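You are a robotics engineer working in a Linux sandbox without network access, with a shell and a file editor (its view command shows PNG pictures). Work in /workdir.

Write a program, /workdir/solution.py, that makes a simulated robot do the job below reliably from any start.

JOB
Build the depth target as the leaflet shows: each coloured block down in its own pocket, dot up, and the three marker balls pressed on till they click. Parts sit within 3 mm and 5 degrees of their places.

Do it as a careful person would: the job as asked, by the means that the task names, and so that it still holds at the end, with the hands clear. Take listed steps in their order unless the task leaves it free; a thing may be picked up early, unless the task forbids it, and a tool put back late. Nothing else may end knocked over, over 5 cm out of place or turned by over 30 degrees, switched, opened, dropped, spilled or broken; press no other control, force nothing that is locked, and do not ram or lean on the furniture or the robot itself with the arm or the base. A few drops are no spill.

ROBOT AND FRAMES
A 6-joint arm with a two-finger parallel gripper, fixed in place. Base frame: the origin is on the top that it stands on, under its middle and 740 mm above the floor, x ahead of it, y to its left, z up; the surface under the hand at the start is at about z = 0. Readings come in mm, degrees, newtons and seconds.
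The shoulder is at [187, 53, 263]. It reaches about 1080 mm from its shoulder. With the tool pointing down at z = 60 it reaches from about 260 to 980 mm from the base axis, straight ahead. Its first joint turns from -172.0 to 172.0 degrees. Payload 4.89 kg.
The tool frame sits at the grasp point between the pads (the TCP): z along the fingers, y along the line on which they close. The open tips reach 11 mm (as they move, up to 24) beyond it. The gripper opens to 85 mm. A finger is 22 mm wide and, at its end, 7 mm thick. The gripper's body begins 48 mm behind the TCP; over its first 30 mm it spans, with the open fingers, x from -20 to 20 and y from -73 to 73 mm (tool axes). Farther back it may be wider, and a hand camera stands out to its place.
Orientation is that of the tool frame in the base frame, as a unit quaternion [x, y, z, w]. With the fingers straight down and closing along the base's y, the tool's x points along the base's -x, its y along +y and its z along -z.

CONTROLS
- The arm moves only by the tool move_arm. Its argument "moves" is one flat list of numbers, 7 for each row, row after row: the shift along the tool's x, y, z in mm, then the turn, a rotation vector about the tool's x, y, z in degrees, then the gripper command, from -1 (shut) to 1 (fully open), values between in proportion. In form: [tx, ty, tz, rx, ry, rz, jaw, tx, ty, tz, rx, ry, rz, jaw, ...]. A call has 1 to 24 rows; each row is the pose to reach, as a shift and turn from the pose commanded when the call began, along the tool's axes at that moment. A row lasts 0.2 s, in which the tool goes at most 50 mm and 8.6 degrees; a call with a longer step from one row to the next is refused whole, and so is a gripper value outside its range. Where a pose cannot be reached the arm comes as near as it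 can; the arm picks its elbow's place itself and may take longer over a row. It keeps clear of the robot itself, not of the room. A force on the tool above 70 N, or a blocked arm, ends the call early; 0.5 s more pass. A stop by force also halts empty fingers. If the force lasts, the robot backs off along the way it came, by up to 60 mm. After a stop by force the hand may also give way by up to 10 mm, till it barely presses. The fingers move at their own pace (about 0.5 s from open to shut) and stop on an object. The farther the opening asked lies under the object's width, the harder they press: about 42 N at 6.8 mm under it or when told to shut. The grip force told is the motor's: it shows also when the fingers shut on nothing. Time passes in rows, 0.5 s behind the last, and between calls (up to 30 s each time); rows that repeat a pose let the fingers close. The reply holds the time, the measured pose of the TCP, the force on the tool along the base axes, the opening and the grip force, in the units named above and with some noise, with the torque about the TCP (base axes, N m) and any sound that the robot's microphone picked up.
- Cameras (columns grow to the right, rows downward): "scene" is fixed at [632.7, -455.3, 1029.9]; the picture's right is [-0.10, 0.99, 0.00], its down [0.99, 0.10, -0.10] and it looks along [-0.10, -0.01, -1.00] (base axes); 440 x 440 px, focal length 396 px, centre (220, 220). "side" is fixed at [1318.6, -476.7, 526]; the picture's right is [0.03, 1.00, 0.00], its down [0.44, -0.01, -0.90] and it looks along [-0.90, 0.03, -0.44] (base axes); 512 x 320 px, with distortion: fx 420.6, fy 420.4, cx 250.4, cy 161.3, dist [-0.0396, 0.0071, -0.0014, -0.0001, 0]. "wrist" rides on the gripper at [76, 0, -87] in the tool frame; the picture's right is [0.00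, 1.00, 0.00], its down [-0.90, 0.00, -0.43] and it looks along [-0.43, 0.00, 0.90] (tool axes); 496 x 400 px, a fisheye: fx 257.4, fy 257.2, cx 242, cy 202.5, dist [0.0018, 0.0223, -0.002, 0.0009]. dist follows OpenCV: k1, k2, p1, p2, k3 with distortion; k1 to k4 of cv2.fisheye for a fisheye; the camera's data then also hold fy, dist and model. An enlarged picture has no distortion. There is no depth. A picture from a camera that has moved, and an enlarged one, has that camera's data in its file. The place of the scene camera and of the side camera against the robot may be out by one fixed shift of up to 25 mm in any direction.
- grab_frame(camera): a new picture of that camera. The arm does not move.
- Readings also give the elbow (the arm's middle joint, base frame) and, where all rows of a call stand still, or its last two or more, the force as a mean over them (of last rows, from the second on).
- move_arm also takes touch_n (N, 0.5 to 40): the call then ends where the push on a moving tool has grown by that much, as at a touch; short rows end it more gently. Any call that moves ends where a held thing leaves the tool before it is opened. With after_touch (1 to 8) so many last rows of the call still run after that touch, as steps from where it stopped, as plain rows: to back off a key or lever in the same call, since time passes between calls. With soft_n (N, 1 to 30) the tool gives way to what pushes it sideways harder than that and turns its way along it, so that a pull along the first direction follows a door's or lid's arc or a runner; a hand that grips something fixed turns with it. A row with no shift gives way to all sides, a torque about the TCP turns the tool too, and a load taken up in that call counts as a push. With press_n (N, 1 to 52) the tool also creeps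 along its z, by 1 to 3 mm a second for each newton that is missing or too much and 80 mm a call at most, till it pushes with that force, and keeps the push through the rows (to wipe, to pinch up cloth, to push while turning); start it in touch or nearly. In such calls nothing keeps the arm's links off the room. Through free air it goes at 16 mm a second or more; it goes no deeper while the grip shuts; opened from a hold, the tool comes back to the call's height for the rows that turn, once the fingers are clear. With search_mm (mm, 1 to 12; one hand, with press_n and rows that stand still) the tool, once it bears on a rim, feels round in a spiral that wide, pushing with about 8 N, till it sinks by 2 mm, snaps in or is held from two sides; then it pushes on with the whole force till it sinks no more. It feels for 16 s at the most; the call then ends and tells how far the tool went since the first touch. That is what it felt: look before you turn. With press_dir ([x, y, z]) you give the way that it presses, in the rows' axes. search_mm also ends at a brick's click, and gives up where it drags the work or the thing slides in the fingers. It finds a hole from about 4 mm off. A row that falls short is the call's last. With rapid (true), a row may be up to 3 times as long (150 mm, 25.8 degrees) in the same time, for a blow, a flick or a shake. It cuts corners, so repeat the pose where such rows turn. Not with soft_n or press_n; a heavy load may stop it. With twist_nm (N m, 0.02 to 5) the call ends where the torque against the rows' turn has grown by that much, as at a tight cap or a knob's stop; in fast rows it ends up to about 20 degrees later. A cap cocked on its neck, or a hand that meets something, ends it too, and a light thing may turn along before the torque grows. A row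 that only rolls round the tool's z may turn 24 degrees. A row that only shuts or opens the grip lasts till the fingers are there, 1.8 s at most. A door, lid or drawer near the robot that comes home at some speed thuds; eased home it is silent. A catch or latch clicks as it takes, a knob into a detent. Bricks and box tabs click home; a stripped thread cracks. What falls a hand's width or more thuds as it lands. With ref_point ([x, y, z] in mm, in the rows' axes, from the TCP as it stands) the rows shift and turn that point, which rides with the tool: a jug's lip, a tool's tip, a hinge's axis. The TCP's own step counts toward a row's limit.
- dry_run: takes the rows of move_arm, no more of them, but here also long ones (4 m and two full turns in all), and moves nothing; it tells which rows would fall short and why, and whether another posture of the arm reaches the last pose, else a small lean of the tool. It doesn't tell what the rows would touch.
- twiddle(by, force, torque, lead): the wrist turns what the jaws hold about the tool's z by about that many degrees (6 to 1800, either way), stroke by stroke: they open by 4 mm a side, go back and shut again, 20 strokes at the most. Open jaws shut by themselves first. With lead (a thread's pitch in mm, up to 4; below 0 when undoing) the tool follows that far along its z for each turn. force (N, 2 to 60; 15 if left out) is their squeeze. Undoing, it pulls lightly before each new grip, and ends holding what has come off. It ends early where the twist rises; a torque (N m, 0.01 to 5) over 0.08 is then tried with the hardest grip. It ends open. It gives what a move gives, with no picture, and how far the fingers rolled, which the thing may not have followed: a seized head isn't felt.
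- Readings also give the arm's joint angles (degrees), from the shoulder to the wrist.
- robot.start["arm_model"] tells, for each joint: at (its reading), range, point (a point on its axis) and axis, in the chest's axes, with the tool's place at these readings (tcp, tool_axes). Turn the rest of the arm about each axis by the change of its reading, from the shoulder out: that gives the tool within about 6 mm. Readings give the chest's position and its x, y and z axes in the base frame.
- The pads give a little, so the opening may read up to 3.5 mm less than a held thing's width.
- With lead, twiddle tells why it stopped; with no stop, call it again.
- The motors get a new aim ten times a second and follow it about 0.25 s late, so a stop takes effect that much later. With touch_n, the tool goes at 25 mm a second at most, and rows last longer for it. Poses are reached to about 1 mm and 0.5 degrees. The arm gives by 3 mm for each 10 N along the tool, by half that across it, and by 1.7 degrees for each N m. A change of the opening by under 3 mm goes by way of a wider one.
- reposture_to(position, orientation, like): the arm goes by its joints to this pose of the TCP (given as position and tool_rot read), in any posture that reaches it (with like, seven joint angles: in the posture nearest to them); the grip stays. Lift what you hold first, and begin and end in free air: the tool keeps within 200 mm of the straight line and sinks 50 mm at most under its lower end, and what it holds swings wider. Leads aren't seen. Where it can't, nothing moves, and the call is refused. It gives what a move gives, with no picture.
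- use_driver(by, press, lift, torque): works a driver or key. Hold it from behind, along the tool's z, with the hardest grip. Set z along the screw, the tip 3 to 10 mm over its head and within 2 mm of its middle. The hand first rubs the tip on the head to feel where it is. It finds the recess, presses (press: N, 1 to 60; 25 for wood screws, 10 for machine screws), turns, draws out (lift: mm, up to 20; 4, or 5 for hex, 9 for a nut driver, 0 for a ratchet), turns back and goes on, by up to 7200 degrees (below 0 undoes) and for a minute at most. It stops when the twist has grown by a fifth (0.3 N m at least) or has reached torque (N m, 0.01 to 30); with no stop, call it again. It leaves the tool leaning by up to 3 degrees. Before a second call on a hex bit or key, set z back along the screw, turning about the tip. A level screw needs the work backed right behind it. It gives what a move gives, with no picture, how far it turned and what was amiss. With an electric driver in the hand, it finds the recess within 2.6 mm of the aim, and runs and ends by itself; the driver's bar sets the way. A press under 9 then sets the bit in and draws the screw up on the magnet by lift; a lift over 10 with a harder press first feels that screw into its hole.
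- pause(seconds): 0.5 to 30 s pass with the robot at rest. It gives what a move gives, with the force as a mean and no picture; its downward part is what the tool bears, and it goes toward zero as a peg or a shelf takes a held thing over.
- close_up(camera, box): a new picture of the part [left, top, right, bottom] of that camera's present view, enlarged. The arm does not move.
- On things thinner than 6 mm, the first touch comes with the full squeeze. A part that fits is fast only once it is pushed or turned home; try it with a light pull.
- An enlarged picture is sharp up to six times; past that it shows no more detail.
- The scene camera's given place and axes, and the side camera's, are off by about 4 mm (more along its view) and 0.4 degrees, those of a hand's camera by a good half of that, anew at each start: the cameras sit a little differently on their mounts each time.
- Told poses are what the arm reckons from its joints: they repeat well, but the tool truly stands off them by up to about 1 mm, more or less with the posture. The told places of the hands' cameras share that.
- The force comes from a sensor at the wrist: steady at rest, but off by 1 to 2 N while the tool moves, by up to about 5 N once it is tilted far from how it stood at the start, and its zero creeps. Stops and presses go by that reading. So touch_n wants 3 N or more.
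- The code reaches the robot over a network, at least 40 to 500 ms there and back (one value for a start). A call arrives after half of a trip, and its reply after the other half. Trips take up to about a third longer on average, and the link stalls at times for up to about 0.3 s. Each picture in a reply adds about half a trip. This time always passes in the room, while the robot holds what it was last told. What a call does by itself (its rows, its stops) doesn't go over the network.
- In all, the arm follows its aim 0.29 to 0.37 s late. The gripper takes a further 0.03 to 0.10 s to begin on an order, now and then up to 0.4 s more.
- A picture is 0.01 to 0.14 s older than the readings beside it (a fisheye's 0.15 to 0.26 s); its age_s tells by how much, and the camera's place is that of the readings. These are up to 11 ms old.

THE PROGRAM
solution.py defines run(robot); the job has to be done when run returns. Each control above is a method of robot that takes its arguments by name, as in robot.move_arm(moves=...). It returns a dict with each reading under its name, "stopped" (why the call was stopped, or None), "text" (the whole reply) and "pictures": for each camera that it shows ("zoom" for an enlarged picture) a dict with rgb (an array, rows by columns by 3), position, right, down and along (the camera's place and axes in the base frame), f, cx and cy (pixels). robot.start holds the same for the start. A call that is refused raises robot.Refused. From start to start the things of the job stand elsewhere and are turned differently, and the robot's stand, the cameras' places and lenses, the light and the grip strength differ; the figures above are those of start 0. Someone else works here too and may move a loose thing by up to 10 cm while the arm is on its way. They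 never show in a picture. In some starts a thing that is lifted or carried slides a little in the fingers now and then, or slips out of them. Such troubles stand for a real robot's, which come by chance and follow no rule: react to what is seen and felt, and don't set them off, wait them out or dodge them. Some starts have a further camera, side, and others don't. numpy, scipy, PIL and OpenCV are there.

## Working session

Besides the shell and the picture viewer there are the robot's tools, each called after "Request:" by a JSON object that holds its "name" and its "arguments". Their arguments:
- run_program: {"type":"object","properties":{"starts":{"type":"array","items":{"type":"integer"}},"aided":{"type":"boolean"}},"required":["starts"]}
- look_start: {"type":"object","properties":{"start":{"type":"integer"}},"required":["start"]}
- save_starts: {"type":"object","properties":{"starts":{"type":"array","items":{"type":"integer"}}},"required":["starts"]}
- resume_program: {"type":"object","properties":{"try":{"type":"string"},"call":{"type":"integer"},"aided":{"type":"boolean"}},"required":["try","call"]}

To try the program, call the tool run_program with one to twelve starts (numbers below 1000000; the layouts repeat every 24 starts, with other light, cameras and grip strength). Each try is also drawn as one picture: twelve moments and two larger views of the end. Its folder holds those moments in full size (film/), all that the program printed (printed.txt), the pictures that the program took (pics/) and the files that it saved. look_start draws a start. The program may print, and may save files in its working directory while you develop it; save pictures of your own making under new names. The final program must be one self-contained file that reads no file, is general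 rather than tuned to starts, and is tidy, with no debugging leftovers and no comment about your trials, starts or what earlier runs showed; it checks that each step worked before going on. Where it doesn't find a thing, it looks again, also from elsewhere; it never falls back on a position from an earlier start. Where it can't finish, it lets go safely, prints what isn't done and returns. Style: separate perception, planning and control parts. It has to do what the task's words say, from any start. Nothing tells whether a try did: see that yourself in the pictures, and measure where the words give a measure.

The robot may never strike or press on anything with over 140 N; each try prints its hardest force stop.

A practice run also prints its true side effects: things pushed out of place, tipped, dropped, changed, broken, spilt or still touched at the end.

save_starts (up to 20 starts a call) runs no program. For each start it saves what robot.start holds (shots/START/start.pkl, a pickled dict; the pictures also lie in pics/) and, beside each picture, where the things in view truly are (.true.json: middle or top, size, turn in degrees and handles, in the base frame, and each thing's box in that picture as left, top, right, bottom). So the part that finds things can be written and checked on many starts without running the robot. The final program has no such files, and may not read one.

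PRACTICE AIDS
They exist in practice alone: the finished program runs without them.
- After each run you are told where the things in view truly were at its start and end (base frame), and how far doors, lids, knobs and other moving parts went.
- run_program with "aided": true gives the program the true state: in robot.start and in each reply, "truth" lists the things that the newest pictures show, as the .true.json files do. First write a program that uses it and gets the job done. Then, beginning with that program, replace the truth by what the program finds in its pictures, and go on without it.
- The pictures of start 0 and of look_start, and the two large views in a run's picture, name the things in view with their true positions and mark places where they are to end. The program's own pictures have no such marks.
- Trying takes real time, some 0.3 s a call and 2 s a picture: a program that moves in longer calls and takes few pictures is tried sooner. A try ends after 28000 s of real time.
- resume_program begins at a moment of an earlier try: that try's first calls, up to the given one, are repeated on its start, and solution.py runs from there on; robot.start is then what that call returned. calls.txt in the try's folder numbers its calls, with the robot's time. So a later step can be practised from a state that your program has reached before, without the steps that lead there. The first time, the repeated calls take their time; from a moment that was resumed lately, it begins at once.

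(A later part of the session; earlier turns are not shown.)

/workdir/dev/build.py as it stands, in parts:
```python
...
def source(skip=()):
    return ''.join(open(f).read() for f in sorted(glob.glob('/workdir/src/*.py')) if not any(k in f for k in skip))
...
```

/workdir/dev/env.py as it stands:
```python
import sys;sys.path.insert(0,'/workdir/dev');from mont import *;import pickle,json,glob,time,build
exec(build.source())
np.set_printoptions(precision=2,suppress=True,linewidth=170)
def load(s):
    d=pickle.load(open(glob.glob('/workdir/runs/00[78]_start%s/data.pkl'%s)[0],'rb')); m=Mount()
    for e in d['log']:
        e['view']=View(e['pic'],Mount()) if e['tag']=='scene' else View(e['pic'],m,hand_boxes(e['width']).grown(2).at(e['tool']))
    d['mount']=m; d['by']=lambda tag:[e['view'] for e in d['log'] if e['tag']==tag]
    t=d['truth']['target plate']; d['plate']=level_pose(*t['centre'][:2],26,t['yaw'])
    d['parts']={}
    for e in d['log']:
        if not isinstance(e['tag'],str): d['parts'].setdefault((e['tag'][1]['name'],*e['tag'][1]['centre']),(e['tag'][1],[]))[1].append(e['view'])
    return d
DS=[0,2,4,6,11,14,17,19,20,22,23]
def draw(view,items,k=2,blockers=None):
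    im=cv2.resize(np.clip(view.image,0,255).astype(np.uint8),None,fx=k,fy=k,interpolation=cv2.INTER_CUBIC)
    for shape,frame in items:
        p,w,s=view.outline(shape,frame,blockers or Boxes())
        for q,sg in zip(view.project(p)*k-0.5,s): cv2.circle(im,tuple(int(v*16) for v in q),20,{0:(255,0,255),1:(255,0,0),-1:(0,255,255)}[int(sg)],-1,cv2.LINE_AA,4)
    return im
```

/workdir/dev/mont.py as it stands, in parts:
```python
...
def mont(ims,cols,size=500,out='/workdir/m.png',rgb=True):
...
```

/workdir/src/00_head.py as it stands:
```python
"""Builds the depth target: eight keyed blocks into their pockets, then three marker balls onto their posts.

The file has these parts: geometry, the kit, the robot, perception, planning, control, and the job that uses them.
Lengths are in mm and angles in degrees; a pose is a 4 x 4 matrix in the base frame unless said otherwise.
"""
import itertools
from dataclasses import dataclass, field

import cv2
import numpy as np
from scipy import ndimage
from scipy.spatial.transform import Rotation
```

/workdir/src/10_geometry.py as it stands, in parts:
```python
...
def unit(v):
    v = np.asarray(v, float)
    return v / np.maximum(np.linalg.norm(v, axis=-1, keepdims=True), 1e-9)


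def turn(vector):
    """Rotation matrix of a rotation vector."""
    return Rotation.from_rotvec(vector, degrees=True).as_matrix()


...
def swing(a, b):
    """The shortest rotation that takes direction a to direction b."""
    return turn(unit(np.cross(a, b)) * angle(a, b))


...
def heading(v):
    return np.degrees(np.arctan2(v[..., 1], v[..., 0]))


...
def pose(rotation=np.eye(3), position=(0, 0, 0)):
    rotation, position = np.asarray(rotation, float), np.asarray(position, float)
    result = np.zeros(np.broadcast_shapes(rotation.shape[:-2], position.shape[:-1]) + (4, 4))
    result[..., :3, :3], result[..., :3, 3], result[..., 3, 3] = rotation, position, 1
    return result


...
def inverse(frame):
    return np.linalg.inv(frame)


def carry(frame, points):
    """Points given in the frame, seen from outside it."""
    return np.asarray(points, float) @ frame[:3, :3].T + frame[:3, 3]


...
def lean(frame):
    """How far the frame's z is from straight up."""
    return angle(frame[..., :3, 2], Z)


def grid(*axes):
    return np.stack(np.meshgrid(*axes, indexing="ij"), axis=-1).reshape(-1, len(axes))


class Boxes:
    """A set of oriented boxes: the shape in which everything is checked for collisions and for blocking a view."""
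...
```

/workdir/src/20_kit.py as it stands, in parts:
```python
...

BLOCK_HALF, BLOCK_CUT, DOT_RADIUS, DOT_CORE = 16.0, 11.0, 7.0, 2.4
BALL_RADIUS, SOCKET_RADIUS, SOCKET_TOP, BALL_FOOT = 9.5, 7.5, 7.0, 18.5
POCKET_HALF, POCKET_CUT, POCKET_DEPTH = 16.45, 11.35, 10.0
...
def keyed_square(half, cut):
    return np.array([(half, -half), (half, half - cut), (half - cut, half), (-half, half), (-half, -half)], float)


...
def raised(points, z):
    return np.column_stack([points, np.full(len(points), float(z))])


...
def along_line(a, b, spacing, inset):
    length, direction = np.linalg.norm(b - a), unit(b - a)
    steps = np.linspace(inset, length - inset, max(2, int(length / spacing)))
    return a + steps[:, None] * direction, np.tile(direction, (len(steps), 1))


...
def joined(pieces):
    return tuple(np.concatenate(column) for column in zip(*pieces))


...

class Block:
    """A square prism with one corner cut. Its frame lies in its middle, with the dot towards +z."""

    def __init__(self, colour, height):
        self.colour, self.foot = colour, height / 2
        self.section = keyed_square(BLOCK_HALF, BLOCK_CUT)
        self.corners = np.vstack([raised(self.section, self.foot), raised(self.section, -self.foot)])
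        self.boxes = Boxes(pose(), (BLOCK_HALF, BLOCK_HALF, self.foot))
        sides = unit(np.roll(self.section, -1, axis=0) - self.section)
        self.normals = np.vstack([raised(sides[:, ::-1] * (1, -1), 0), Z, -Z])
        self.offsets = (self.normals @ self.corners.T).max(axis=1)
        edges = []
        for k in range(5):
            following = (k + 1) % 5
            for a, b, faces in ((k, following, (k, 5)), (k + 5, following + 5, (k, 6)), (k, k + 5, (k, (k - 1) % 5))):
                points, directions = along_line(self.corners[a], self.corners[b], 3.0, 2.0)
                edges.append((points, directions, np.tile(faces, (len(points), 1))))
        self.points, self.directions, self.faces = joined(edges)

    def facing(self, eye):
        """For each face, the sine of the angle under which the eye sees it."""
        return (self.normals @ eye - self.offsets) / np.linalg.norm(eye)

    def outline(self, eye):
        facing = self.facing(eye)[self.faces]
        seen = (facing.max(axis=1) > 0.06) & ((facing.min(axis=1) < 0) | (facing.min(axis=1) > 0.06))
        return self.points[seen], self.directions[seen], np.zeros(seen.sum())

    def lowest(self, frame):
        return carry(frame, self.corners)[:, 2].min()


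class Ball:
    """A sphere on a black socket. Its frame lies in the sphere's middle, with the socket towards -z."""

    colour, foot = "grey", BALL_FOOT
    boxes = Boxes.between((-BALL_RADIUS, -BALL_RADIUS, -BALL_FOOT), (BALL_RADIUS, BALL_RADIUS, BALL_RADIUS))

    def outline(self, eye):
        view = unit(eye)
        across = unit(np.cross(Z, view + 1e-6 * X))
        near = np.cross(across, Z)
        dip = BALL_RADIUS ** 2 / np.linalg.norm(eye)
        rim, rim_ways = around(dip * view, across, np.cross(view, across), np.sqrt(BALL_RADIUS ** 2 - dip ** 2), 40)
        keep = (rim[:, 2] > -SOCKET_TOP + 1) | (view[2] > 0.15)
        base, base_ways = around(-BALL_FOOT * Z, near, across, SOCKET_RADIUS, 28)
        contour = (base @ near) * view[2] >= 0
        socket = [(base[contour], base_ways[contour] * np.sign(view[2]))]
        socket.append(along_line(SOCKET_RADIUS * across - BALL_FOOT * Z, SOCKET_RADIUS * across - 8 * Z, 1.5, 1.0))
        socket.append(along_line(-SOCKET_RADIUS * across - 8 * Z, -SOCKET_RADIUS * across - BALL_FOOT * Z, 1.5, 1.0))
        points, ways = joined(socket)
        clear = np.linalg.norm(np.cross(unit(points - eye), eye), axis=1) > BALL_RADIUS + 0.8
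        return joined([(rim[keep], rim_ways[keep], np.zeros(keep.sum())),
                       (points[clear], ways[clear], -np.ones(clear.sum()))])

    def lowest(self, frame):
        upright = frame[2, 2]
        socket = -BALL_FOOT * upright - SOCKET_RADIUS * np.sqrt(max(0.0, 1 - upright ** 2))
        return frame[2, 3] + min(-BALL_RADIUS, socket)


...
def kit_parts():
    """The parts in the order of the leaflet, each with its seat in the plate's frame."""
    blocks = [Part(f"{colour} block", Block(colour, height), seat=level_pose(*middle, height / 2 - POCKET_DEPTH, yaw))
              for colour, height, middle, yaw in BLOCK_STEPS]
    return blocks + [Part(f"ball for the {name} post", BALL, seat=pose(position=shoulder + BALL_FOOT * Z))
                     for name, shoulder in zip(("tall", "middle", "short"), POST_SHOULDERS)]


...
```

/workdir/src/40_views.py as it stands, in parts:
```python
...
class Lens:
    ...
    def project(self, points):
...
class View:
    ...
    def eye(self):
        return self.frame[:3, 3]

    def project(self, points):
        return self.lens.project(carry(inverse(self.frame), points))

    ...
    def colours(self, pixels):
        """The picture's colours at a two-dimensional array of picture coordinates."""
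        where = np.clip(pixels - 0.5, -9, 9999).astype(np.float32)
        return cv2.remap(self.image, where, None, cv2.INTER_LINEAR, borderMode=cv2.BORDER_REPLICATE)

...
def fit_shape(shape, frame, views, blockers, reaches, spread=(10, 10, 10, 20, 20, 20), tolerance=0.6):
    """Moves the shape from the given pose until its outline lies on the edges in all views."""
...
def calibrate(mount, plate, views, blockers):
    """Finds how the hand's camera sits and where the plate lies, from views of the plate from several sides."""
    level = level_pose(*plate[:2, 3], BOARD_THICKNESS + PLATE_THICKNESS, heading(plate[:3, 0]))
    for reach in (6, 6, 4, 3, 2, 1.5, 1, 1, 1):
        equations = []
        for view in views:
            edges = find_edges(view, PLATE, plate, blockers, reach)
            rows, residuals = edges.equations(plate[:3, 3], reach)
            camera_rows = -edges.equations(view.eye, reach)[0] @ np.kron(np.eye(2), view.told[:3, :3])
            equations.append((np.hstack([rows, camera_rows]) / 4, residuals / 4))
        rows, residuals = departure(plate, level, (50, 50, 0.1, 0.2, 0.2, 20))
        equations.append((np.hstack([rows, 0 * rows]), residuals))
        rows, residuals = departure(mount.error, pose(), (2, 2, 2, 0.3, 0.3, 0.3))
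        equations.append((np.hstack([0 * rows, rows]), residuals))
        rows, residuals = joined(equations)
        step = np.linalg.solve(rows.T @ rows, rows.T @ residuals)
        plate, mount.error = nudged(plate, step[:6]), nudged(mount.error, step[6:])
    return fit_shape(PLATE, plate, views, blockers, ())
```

View /workdir/m.png

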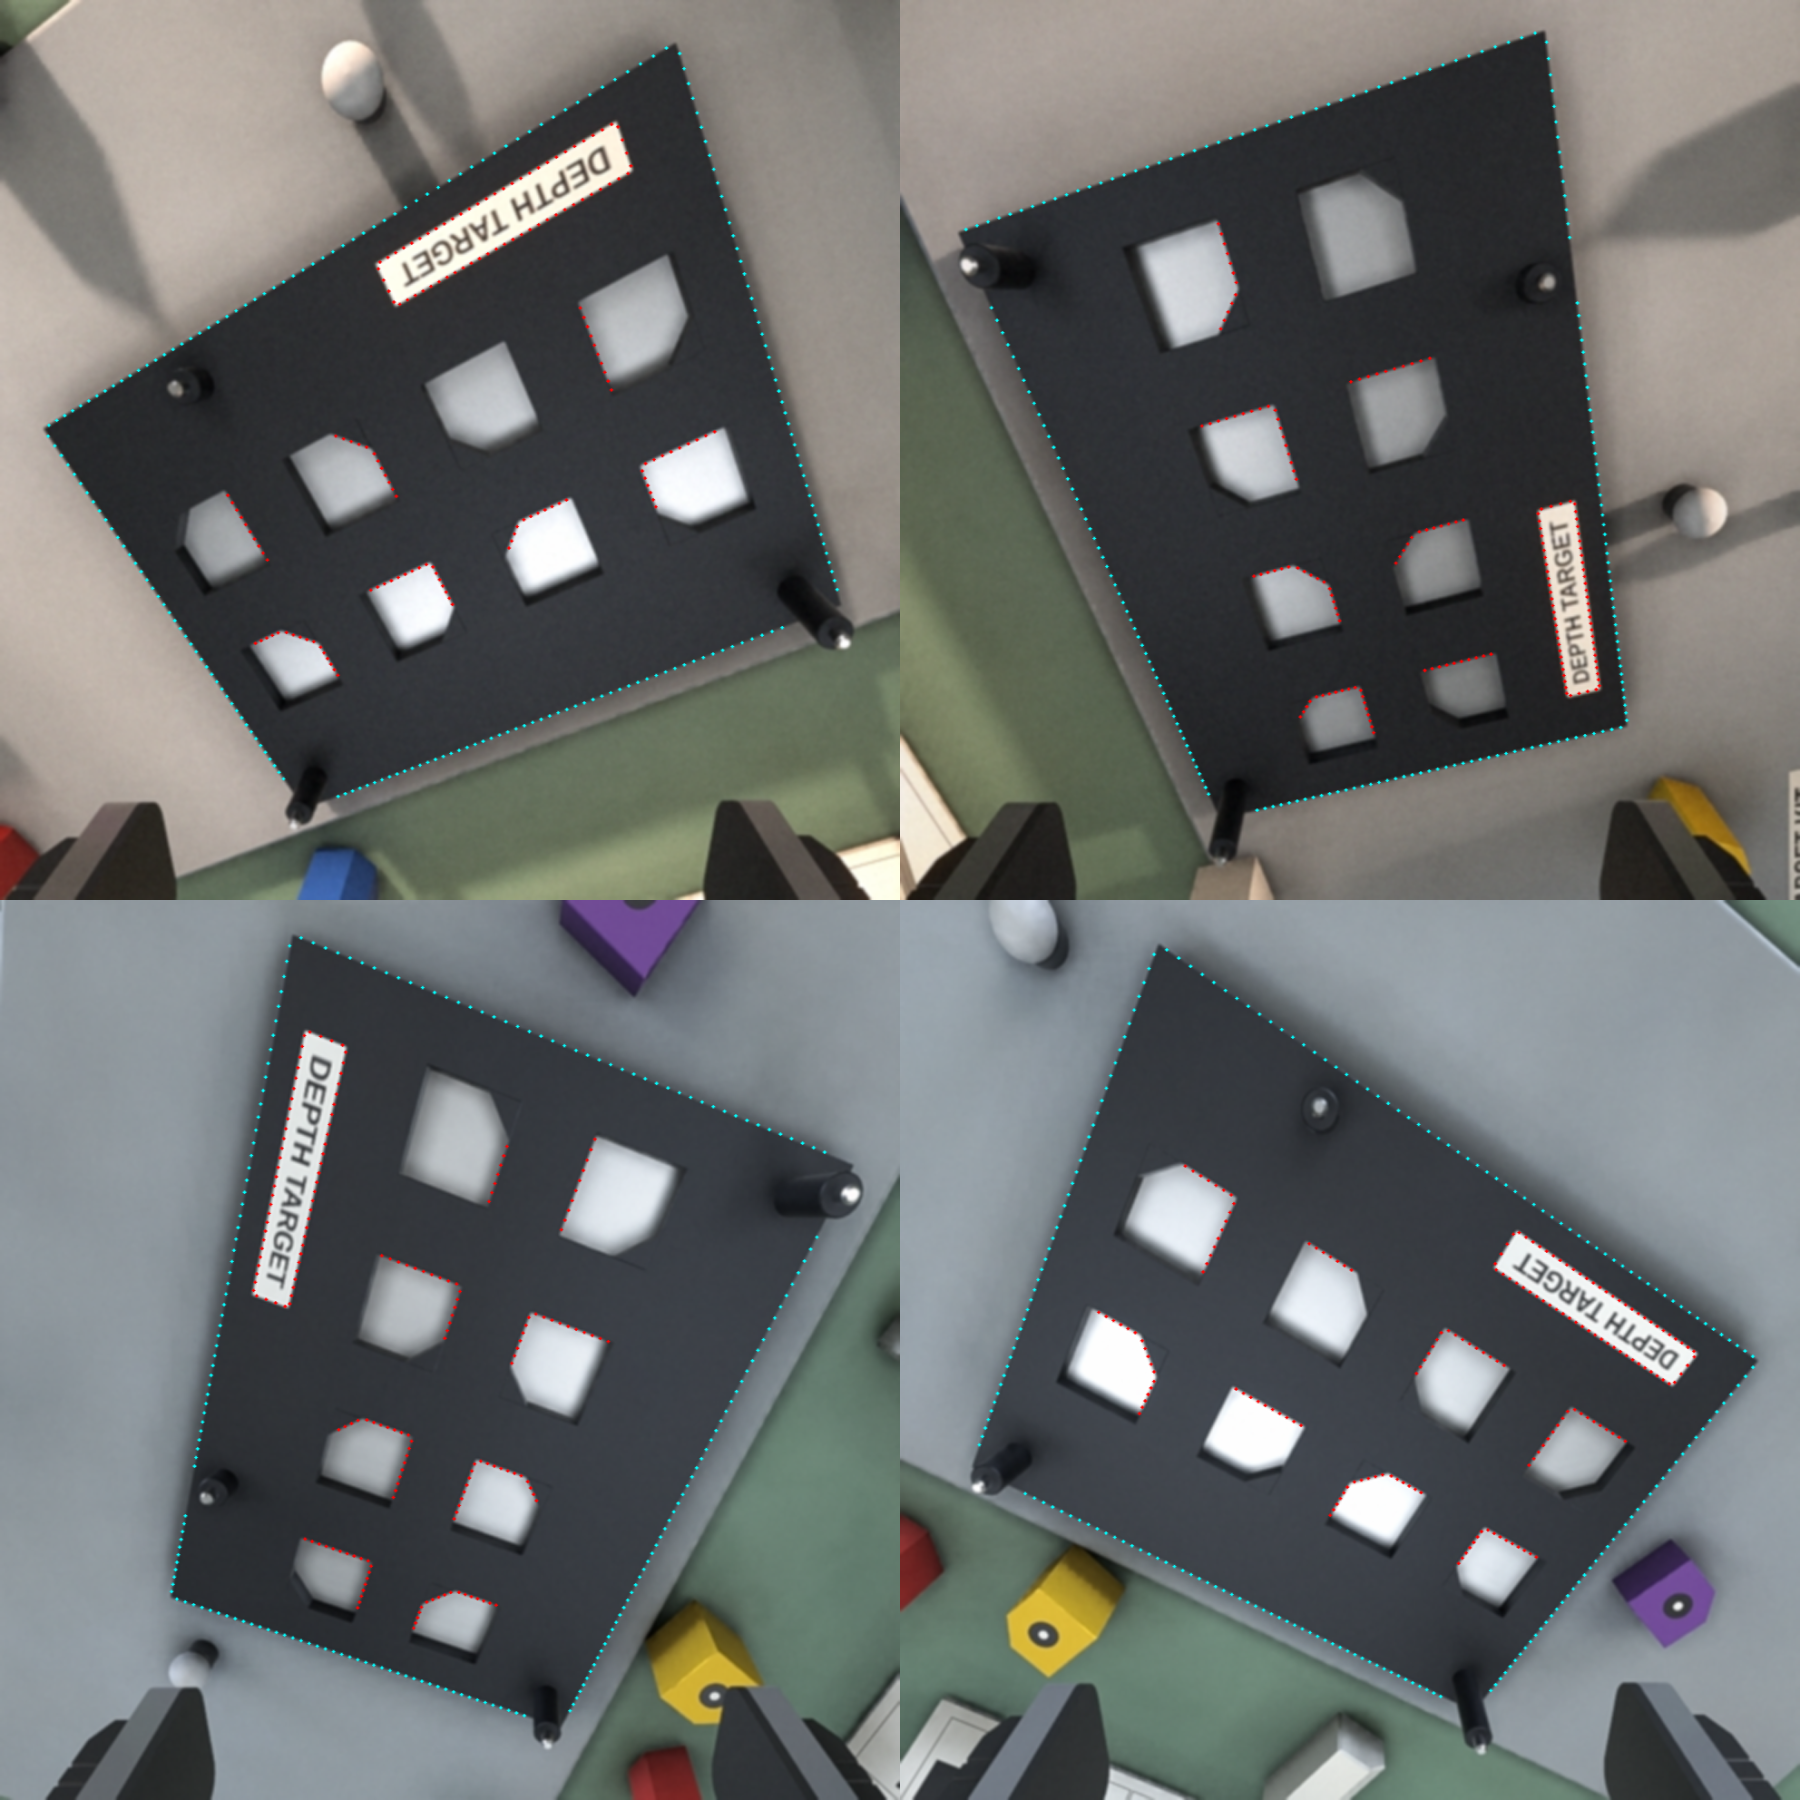

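```bash
cd /workdir && sed -i 's/(2, 2, 2, 0.3, 0.3, 0.3)/(2, 2, 4, 0.3, 0.3, 0.3)/; s/(50, 50, 0.1, 0.2, 0.2, 20)/(50, 50, 0.1, 0.5, 0.5, 20)/' src/40_views.py && python - <<'E'
import re
s=open('src/20_kit.py').read()
a=s.index('class Block:'); b=s.index('class Ball:')
s=s[:a]+'''class Block:
    """A square prism with one corner cut and a chamfered foot. Its frame lies in its middle, the dot towards +z."""

    def __init__(self, colour, height):
        self.colour, self.foot = colour, height / 2
        self.boxes = Boxes(pose(), (BLOCK_HALF, BLOCK_HALF, self.foot))
        section = keyed_square(BLOCK_HALF, BLOCK_CUT)
        top, shoulder = raised(section, self.foot), raised(section, CHAMFER_HEIGHT - self.foot)
        sole = raised(section * (1 - CHAMFER_WIDTH / BLOCK_HALF), -self.foot)
        self.corners = np.vstack([top, shoulder, sole])
        sides = unit(np.roll(top, -1, axis=0) - top)
        self.normals = np.vstack([np.cross(sides, Z), unit(np.cross(sides, shoulder - sole)), Z, -Z])
        self.offsets = (self.normals @ self.corners.T).max(axis=1)
        self.edges = []
        for k, following in zip(range(5), (1, 2, 3, 4, 0)):
            self.edges += [(top[k], top[following], (k, 10)), (top[following], shoulder[following], (k, following)),
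                           (shoulder[k], shoulder[following], (k, k + 5)), (sole[k], sole[following], (k + 5, 11))]
        self.points, self.ways, self.faces = self.sampled(2.5)

    def sampled(self, spacing):
        """Points along the edges, with their directions and the two faces that meet there."""
        lines = [(*along_line(a, b, spacing, spacing / 2), faces) for a, b, faces in self.edges]
        return joined([(points, ways, np.tile(faces, (len(points), 1))) for points, ways, faces in lines])

    def facing(self, eye):
        """For each face, the sine of the angle under which the eye sees it."""
        return (eye @ self.normals.T - self.offsets) / np.linalg.norm(eye, axis=-1, keepdims=True)

    def shown(self, eye, faces):
        """Which edges the eye sees: those of the contour, and those between two faces that are both in full view."""
        facing = self.facing(eye)[..., faces]
        front, back = facing.max(axis=-1), facing.min(axis=-1)
        return (front > 0) & ((back <= 0) | ((back > 0.1) & (faces[:, 1] != 11)))

    def outline(self, eye):
        seen = self.shown(eye, self.faces)
        return self.points[seen], self.ways[seen], np.zeros(seen.sum())

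    def lowest(self, frame):
        return carry(frame, self.corners)[:, 2].min()


'''+s[b:]
s=s.replace("BLOCK_HALF, BLOCK_CUT, DOT_RADIUS, DOT_CORE = 16.0, 11.0, 7.0, 2.4","BLOCK_HALF, BLOCK_CUT, DOT_RADIUS, DOT_CORE = 16.0, 11.0, 7.0, 2.4\nCHAMFER_WIDTH, CHAMFER_HEIGHT = 1.5, 2.0")
open('src/20_kit.py','w').write(s)
E
cat > src/44_blocks.py <<'E'


# ======================================================================================================================
# Perception: the pose of a block or a ball
# ======================================================================================================================

PATCH_HALF, SHIFT_RANGE, WAY_BINS = 64, 16, 8
END_FOR_END = pose(turn(unit(X + Y) * 180))


def axis_directions(count):
    """Directions spread evenly over the sphere, from the top down."""
    height = 1 - (2 * np.arange(count) + 1) / count
    return turn(np.outer(np.arange(count) * 137.508, Z)) @ X * np.sqrt(1 - height ** 2)[:, None] + np.outer(height, Z)


def block_rotations():
    """Orientations some 13 degrees apart, the dot's end up or level; turned end for end a block looks much the same."""
    axes = [Z, *(axis for axis in axis_directions(240) if 0.15 < axis[2] < 0.99), *turn(np.outer(range(0, 180, 12), Z)) @ X]
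    return np.concatenate([swing(Z, axis) @ turn(np.outer(np.arange(0, 360, 11.25), Z)) for axis in axes])


BLOCK_ROTATIONS = block_rotations()


class Patch:
    """What a view shows around a point, redrawn square to the line of sight at one pixel a mm."""

    def __init__(self, view, middle, blockers):
        self.eye, sight = view.eye, unit(middle - view.eye)
        right = unit(np.cross(view.frame[:3, 1], sight))
        self.axes, self.distance = np.array([right, np.cross(sight, right), sight]), np.linalg.norm(middle - view.eye)
        steps = np.arange(-PATCH_HALF, PATCH_HALF, 0.5) - 0.25
        points = middle + grid(steps, steps)[:, ::-1] @ self.axes[:2]
        self.image = cv2.resize(view.colours(view.project(points).reshape(len(steps), -1, 2)), None, fx=0.5, fy=0.5,
                                interpolation=cv2.INTER_AREA)

    def edge_maps(self):
        """For each direction of an edge, how near each pixel is to a clear edge of that direction."""
        image = cv2.GaussianBlur(self.image, (0, 0), 0.6)
        down, right = np.gradient(image, axis=(0, 1))
        turns = np.arange(WAY_BINS) * np.pi / WAY_BINS
        across = np.array([np.linalg.norm(down * np.cos(t) - right * np.sin(t), axis=2) for t in turns])
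        contrast = across.max(axis=0) / (image.sum(axis=2) / 1.7 + 60)
        ridge = contrast - 0.8 * cv2.blur(contrast, (7, 7))
        clarity = np.maximum(ridge, 0) ** 2 / (ridge ** 2 + 0.015 ** 2) * (across / (across.max(axis=0) + 1e-6)) ** 12
        return np.array([cv2.GaussianBlur(cv2.dilate(layer, np.ones((2, 2))), (0, 0), 1.1)
                         for layer in clarity.astype(np.float32)])

    def match(self, block, rotations):
        """For each orientation of the block, the best score of its outline and the ray to its middle there."""
        points, ways, faces = block.sampled(6.0)
        seen = block.shown(-self.distance * self.axes[2] @ rotations, faces)
        turned = (self.axes @ rotations).astype(np.float32)
        points, ways = (np.einsum("rij,nj->rni", turned, v.astype(np.float32)) for v in (points, ways))
        pixels = np.rint(points[..., :2] * (self.distance / (self.distance + points[..., 2:]))).astype(int)
        pixels = np.clip(pixels + PATCH_HALF - SHIFT_RANGE, 0, 2 * (PATCH_HALF - SHIFT_RANGE) - 1)
        bins = np.rint(heading(ways) * WAY_BINS / 180).astype(int) % WAY_BINS
        weights = seen * np.linalg.norm(ways[..., :2], axis=2)
        weights /= weights.sum(axis=1, keepdims=True) ** 0.7
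        windows = np.lib.stride_tricks.sliding_window_view(self.edge_maps(), (2 * SHIFT_RANGE + 1,) * 2, axis=(1, 2))
        windows = windows[..., ::2, ::2]
        columns = np.ravel_multi_index((bins, pixels[..., 1], pixels[..., 0]), windows.shape[:3])
        templates = sparse.csr_matrix((weights[seen].astype(np.float32), (np.nonzero(seen)[0], columns[seen])),
                                      shape=(len(rotations), np.prod(windows.shape[:3])))
        scores = templates @ windows.reshape(templates.shape[1], -1)
        row, column = np.unravel_index(scores.argmax(axis=1), windows.shape[3:])
        shifts = 2 * np.column_stack([column, row]) - SHIFT_RANGE
        return scores.max(axis=1), unit(shifts @ self.axes[:2] + self.distance * self.axes[2])


def crossing(eyes, rays, near):
    """The point nearest to all rays; where they leave it open, near the given one."""
    across = np.eye(3) - rays[:, :, None] * rays[:, None, :]
    return np.linalg.solve(across.sum(axis=0) + 0.01 * np.eye(3), np.einsum("nij,nj->i", across, eyes) + 0.01 * near)


def search_block(block, middle, views, blockers, tries=10):
    """The pose of a block that lies in any way near the given point."""
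    patches = [Patch(view, middle, blockers) for view in views]
    scores, rays = (np.array(column) for column in zip(*(patch.match(block, BLOCK_ROTATIONS) for patch in patches)))
    scores, fits = scores.sum(axis=0), []
    for _ in range(tries):
        best = scores.argmax()
        frame = pose(BLOCK_ROTATIONS[best], crossing(np.array([patch.eye for patch in patches]), rays[:, best], middle))
        fits.append(fit_shape(block, frame, views, blockers, (4, 3, 2, 1.5, 1)))
        scores[np.einsum("rij,ij->r", BLOCK_ROTATIONS, BLOCK_ROTATIONS[best]) > 1 + 2 * np.cos(np.radians(20))] = -1
    best = max(fits, key=lambda fit: fit.support)
    twins = [best.frame @ pose(turn(Z * quarter)) @ flip for quarter in (0, 90, 180, 270) for flip in (pose(), END_FOR_END)]
    return sorted((fit_shape(block, frame, views, blockers, (1.5, 1, 1)) for frame in twins), key=lambda fit: -fit.support)
E
sed -i 's/^from scipy import ndimage/from scipy import ndimage, sparse/' src/00_head.py
cat > dev/t_blk.py <<'E'
exec(open('dev/env.py').read())
print(len(BLOCK_ROTATIONS))
shapes={p.name:p.shape for p in kit_parts()}; rng=np.random.default_rng(0); ims=[]; res=[]
for s in DS:
    d=load(s); calibrate(d['mount'],d['plate'],d['by']('plate'),Boxes())
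    for (name,*c),(t,views) in d['parts'].items():
        if 'ball' in name: continue
        t0=time.time(); fits=search_block(shapes[name],np.array(c)+rng.uniform(-7,7,3),views,Boxes()); f=fits[0]
        print(s,name[:6],len(views),'%.1fs'%(time.time()-t0),'tilt',t['tilt'],'lean %.1f'%lean(f.frame),'yaw %d %.1f'%(t['yaw'],heading(f.frame[:3,0])),f.frame[:3,3]-c,'low %.1f'%shapes[name].lowest(f.frame),np.array([g.support for g in fits[:4]]))
        res.append((s,name,c,f.frame))
        ims.append(draw(views[0],[(shapes[name],f.frame)],1)[90:-90,90:-90])
pickle.dump(res,open('dev/blk.pkl','wb'))
mont(ims,8,250)
E
python dev/t_blk.py
```

```text
3744
0 red bl 2 0.4s tilt 0 lean 0.2 yaw -155 -155.6 [-0.18  0.2  -1.29] low 8.7 [0.94 0.94 0.73 0.72]
0 white  2 0.4s tilt 0 lean 0.1 yaw -107 -106.7 [ 0.42  0.57 -1.74] low 8.2 [0.81 0.81 0.54 0.54]
0 purple 2 0.3s tilt 33 lean 32.7 yaw 113 113.4 [-0.66 -0.33 -1.42] low -1.4 [0.93 0.93 0.73 0.72]
0 green  2 0.3s tilt 0 lean 179.7 yaw 29 118.6 [-0.14  0.13  1.07] low 11.0 [0.93 0.93 0.74 0.73]
0 orange 2 0.4s tilt 0 lean 0.2 yaw 173 172.9 [ 0.11  0.23 -1.69] low 8.3 [0.9  0.9  0.71 0.71]
2 white  2 0.5s tilt 90 lean 90.2 yaw -128 -128.2 [-0.17 -0.56 -1.06] low -1.0 [0.82 0.78 0.59 0.57]
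2 yellow 2 0.4s tilt 90 lean 90.0 yaw 121 121.4 [-0.55 -0.48 -1.45] low -1.3 [0.93 0.9  0.76 0.73]
2 purple 2 0.3s tilt 0 lean 179.0 yaw 107 -163.5 [-0.81 -0.23  0.45] low 10.1 [0.97 0.97 0.72 0.72]
2 green  2 0.3s tilt 0 lean 179.8 yaw 37 127.0 [-0.9   0.43  1.02] low 10.9 [0.95 0.95 0.72 0.72]
4 white  2 0.4s tilt 0 lean 0.1 yaw -136 -135.4 [-0.3  -0.75 -1.2 ] low 8.8 [0.9  0.9  0.59 0.59]
4 blue b 2 0.4s tilt 0 lean 0.1 yaw -71 -70.6 [-0.11 -0.35 -0.97] low -1.0 [0.9  0.9  0.65 0.64]
4 purple 2 0.3s tilt 20 lean 21.5 yaw 104 104.1 [-0.9  -0.36 -1.12] low -1.6 [0.93 0.91 0.7  0.68]
4 green  2 0.3s tilt 0 lean 0.5 yaw -49 -49.2 [-0.15 -0.11 -1.48] low 8.4 [0.94 0.94 0.65 0.65]
6 white  2 0.5s tilt 0 lean 0.3 yaw -58 -58.1 [-0.26 -0.56 -0.61] low 9.3 [0.84 0.84 0.65 0.65]
6 blue b 2 0.4s tilt 0 lean 0.2 yaw 53 52.7 [ 0.42 -0.91 -0.79] low 9.2 [0.86 0.86 0.64 0.64]
6 green  2 0.3s tilt 0 lean 0.1 yaw -167 -167.0 [-0.15 -0.51 -1.17] low 8.8 [0.94 0.94 0.69 0.69]
6 teal b 2 0.3s tilt 0 lean 0.4 yaw -31 -31.2 [ 0.31 -1.15 -1.57] low 8.3 [0.9  0.89 0.66 0.66]
6 orange 2 0.4s tilt 0 lean 0.3 yaw -85 -84.7 [ 0.25 -1.12 -0.44] low 9.5 [0.93 0.93 0.65 0.65]
11 red bl 2 0.4s tilt 0 lean 179.9 yaw -95 -5.0 [-0.76  0.65  0.34] low 10.3 [0.93 0.93 0.65 0.64]
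11 white  2 0.4s tilt 0 lean 0.0 yaw -180 -179.5 [ 0.03  1.13 -1.9 ] low -1.9 [0.86 0.85 0.67 0.67]
11 green  2 0.3s tilt 0 lean 179.9 yaw -14 75.7 [-0.25  0.44  0.27] low 0.2 [0.9  0.9  0.71 0.71]
11 orange 2 0.3s tilt 90 lean 90.2 yaw 73 75.8 [-0.01  0.51 -1.83] low -1.9 [0.93 0.82 0.72 0.64]
14 white  2 0.5s tilt 0 lean 180.0 yaw 72 161.8 [0.24 1.29 1.46] low 11.5 [0.88 0.88 0.63 0.63]
14 yellow 2 0.4s tilt 21 lean 20.9 yaw 42 42.1 [ 0.38  0.6  -0.74] low -0.3 [0.92 0.9  0.73 0.73]
14 blue b 2 0.4s tilt 90 lean 89.3 yaw 97 -69.1 [-0.37  0.87 -0.44] low -0.8 [0.89 0.85 0.68 0.64]
14 purple 2 0.3s tilt 0 lean 0.1 yaw 119 119.6 [ 0.35  0.89 -1.26] low 8.7 [0.86 0.85 0.62 0.61]
14 green  2 0.3s tilt 0 lean 0.0 yaw 18 18.2 [-0.5   1.2  -0.94] low -0.9 [0.92 0.92 0.66 0.66]
17 red bl 2 0.4s tilt 0 lean 179.8 yaw -134 -44.3 [ 0.28 -1.81  1.26] low 1.2 [0.91 0.91 0.76 0.76]
17 white  2 0.4s tilt 0 lean 0.2 yaw -136 -136.4 [-0.56 -1.04 -1.1 ] low 8.9 [0.8  0.76 0.61 0.61]
17 yellow 2 0.4s tilt 0 lean 179.7 yaw 107 -162.6 [-0.2  -1.85  1.16] low 11.1 [0.97 0.97 0.65 0.64]
17 purple 2 0.3s tilt 24 lean 23.8 yaw 162 162.4 [-0.81 -2.05 -1.08] low -1.1 [0.91 0.9  0.74 0.73]
17 green  2 0.3s tilt 15 lean 15.4 yaw 78 78.2 [-0.08 -2.18 -1.39] low -1.0 [0.91 0.9  0.67 0.67]
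19 white  1 0.2s tilt 0 lean 0.2 yaw 84 84.4 [ 0.22 -0.09 -1.05] low 8.9 [0.93 0.93 0.74 0.74]
19 green  2 0.3s tilt 0 lean 179.4 yaw -155 -64.9 [-0.83 -0.97  0.58] low 10.4 [0.92 0.92 0.65 0.65]
20 white  2 0.4s tilt 90 lean 89.8 yaw -11 -10.6 [-0.5   0.19 -2.12] low -2.3 [0.86 0.78 0.64 0.57]
20 blue b 2 0.4s tilt 90 lean 92.0 yaw -119 -30.7 [-0.98  0.19 -0.06] low -1.1 [0.69 0.65 0.51 0.47]
20 green  2 0.3s tilt 0 lean 0.7 yaw 87 86.3 [-0.5   0.12 -0.93] low 8.9 [0.91 0.91 0.64 0.64]
20 teal b 2 0.3s tilt 23 lean 23.0 yaw 69 67.7 [-0.67  0.21 -1.21] low -0.8 [0.88 0.87 0.62 0.62]
22 white  2 0.5s tilt 90 lean 89.9 yaw -148 -93.9 [ 0.95  1.02 -0.62] low -0.7 [0.9  0.81 0.73 0.66]
23 white  2 0.4s tilt 90 lean 89.8 yaw -2 -2.4 [-0.37 -1.2  -1.12] low -1.3 [0.9  0.84 0.68 0.66]
23 green  2 0.3s tilt 0 lean 0.2 yaw -12 -11.6 [-0.66 -0.34 -1.27] low -1.4 [0.94 0.94 0.78 0.78]
23 teal b 2 0.3s tilt 18 lean 17.8 yaw -148 -147.4 [ 0.15  0.17 -1.93] low -2.4 [0.87 0.87 0.75 0.75]
```

View /workdir/m.png

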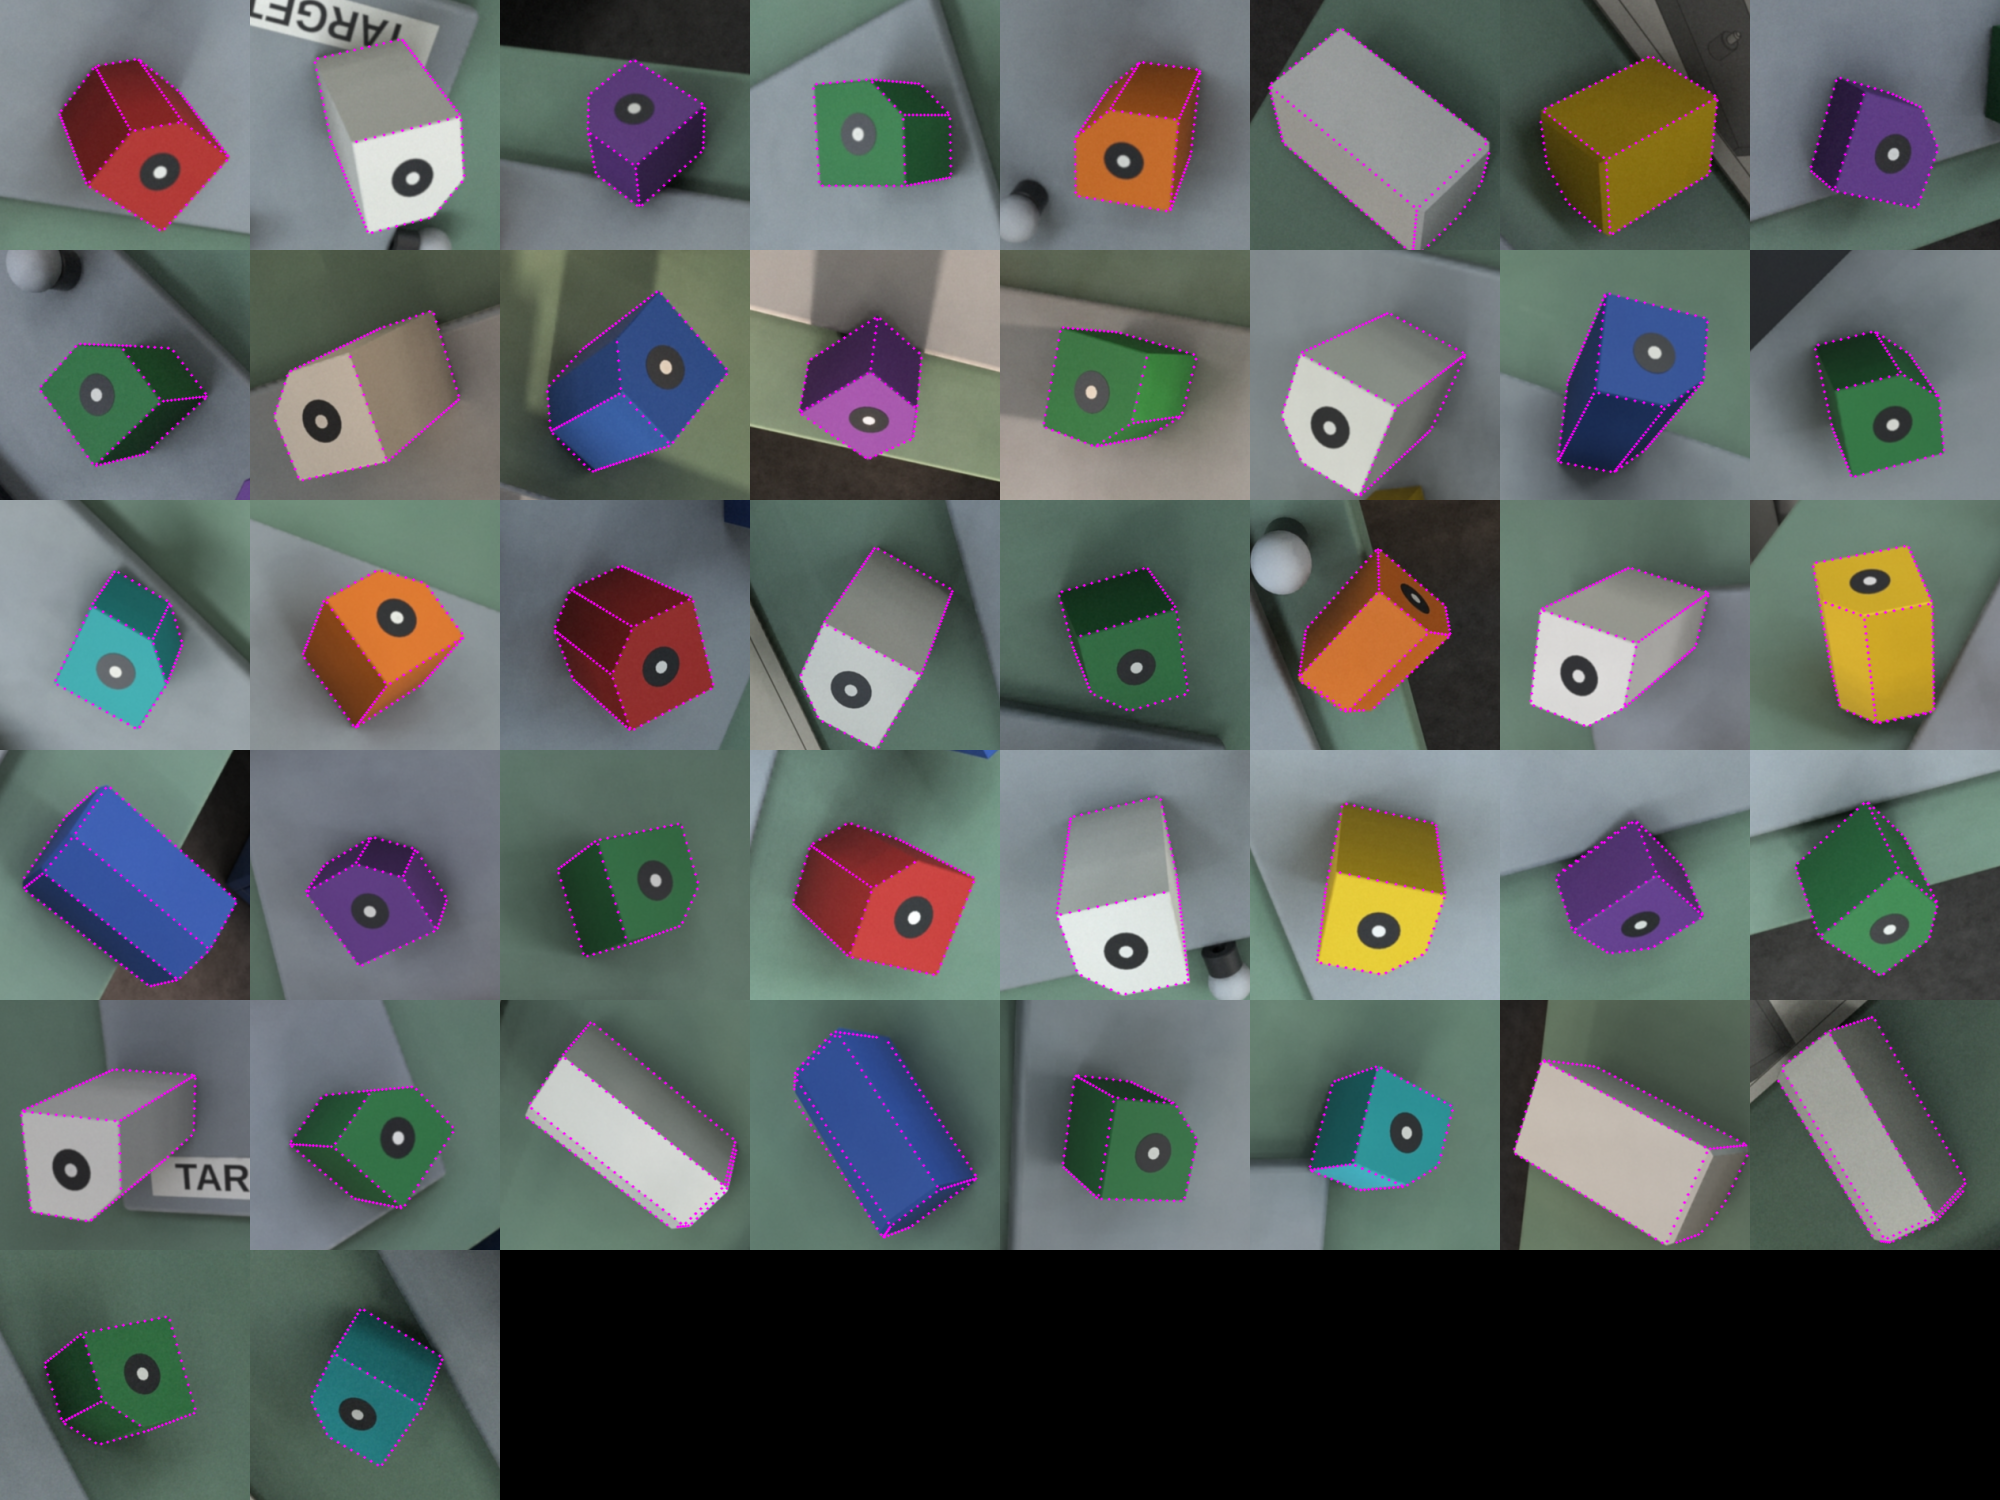

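```bash
cd /workdir && cat > dev/t_z.py <<'E'
import sys;sys.path.insert(0,'/workdir/dev')
src=open('dev/env.py').read().replace("exec(build.source())","exec(build.source().replace('(50, 50, 0.1, 0.5, 0.5, 20)','(50, 50, 50, 0.5, 0.5, 20)').replace('(2, 2, 4, 0.3, 0.3, 0.3)','(9, 9, 40, 0.3, 0.3, 0.3)'))")
exec(src)
for s in DS:
    d=load(s); f=calibrate(d['mount'],d['plate'],d['by']('plate')+d['by']('survey')+[v for t,vs in d['parts'].values() for v in vs],Boxes())
    print(s,f.frame[2,3].round(2),lean(f.frame).round(2),d['mount'].error[:3,3],d['truth']['target plate']['foot_top_z'])
E
python dev/t_z.py
cat > dev/t_dot.py <<'E'
exec(open('dev/env.py').read())
shapes={p.name:p.shape for p in kit_parts()}; ims=[]
res=pickle.load(open('dev/blk.pkl','rb')); cache={}
def face(view,frame,o,u,v,half=22,n=440):
    st=(np.arange(n)+.5-n/2)*2*half/n; g=grid(st,st); P=carry(frame,o+g[:,1:]*u+g[:,:1]*v)
    im=view.colours(view.project(P).reshape(n,n,2)); im=np.clip((im-im.min())*255/(im.max()-im.min()),0,255).astype(np.uint8)
    for k in range(-20,21,2):
        c=int(n/2+k*n/2/half); L=14 if k%10==0 else 6
        cv2.line(im,(c,n//2-L),(c,n//2+L),(255,0,0)); cv2.line(im,(n//2-L,c),(n//2+L,c),(255,0,0))
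    return im
for s,name,c,fr in res:
    if (s,name[:3]) not in [(6,'whi'),(6,'ora'),(20,'whi'),(2,'whi'),(22,'whi'),(23,'whi'),(14,'blu')]: continue
    if s not in cache: cache[s]=load(s); calibrate(cache[s]['mount'],cache[s]['plate'],cache[s]['by']('plate'),Boxes())
    b=shapes[name]
    for v in cache[s]['parts'][(name,*c)][1]:
        fa=b.facing(carry(inverse(fr),v.eye))
        if fa[10]>0.3: ims.append(face(v,fr,b.foot*Z,X,Y))
        if fa[11]>0.2: ims.append(face(v,fr,-b.foot*Z,X,Y))
        if s in(20,2,22,23):
            k=fa[:5].argmax(); n=b.normals[k]; ims.append(face(v,fr,n*b.offsets[k]-b.foot*Z,np.cross(n,Z),Z))
mont(ims,5,400)
E
python dev/t_dot.py
```

```text
0 26.99 0.14 [-3.53  3.54  1.28] [10.0, 80.0]
2 27.54 0.1 [ 0.22 -1.54  1.27] [10.0, 80.0]
4 27.23 0.3 [1.69 0.07 3.97] [10.0, 80.0]
6 27.51 0.04 [-2.04 -1.76  0.74] [10.0, 80.0]
11 26.68 0.04 [-0.02  0.23 -3.22] [10.0, 80.0]
14 27.2 0.15 [ 0.16  0.73 -5.  ] [10.0, 80.0]
17 25.85 0.5 [-0.53 -2.77  6.61] [7.0, 80.0]
19 28.21 0.1 [ 1.77  2.25 -0.63] [10.0, 80.0]
20 26.48 0.12 [-1.72  1.32 -2.38] [10.0, 80.0]
22 28.0 0.19 [-1.38 -2.98  1.87] [10.0, 80.0]
23 27.86 0.12 [ 2.38  1.36 -2.22] [10.0, 80.0]
```

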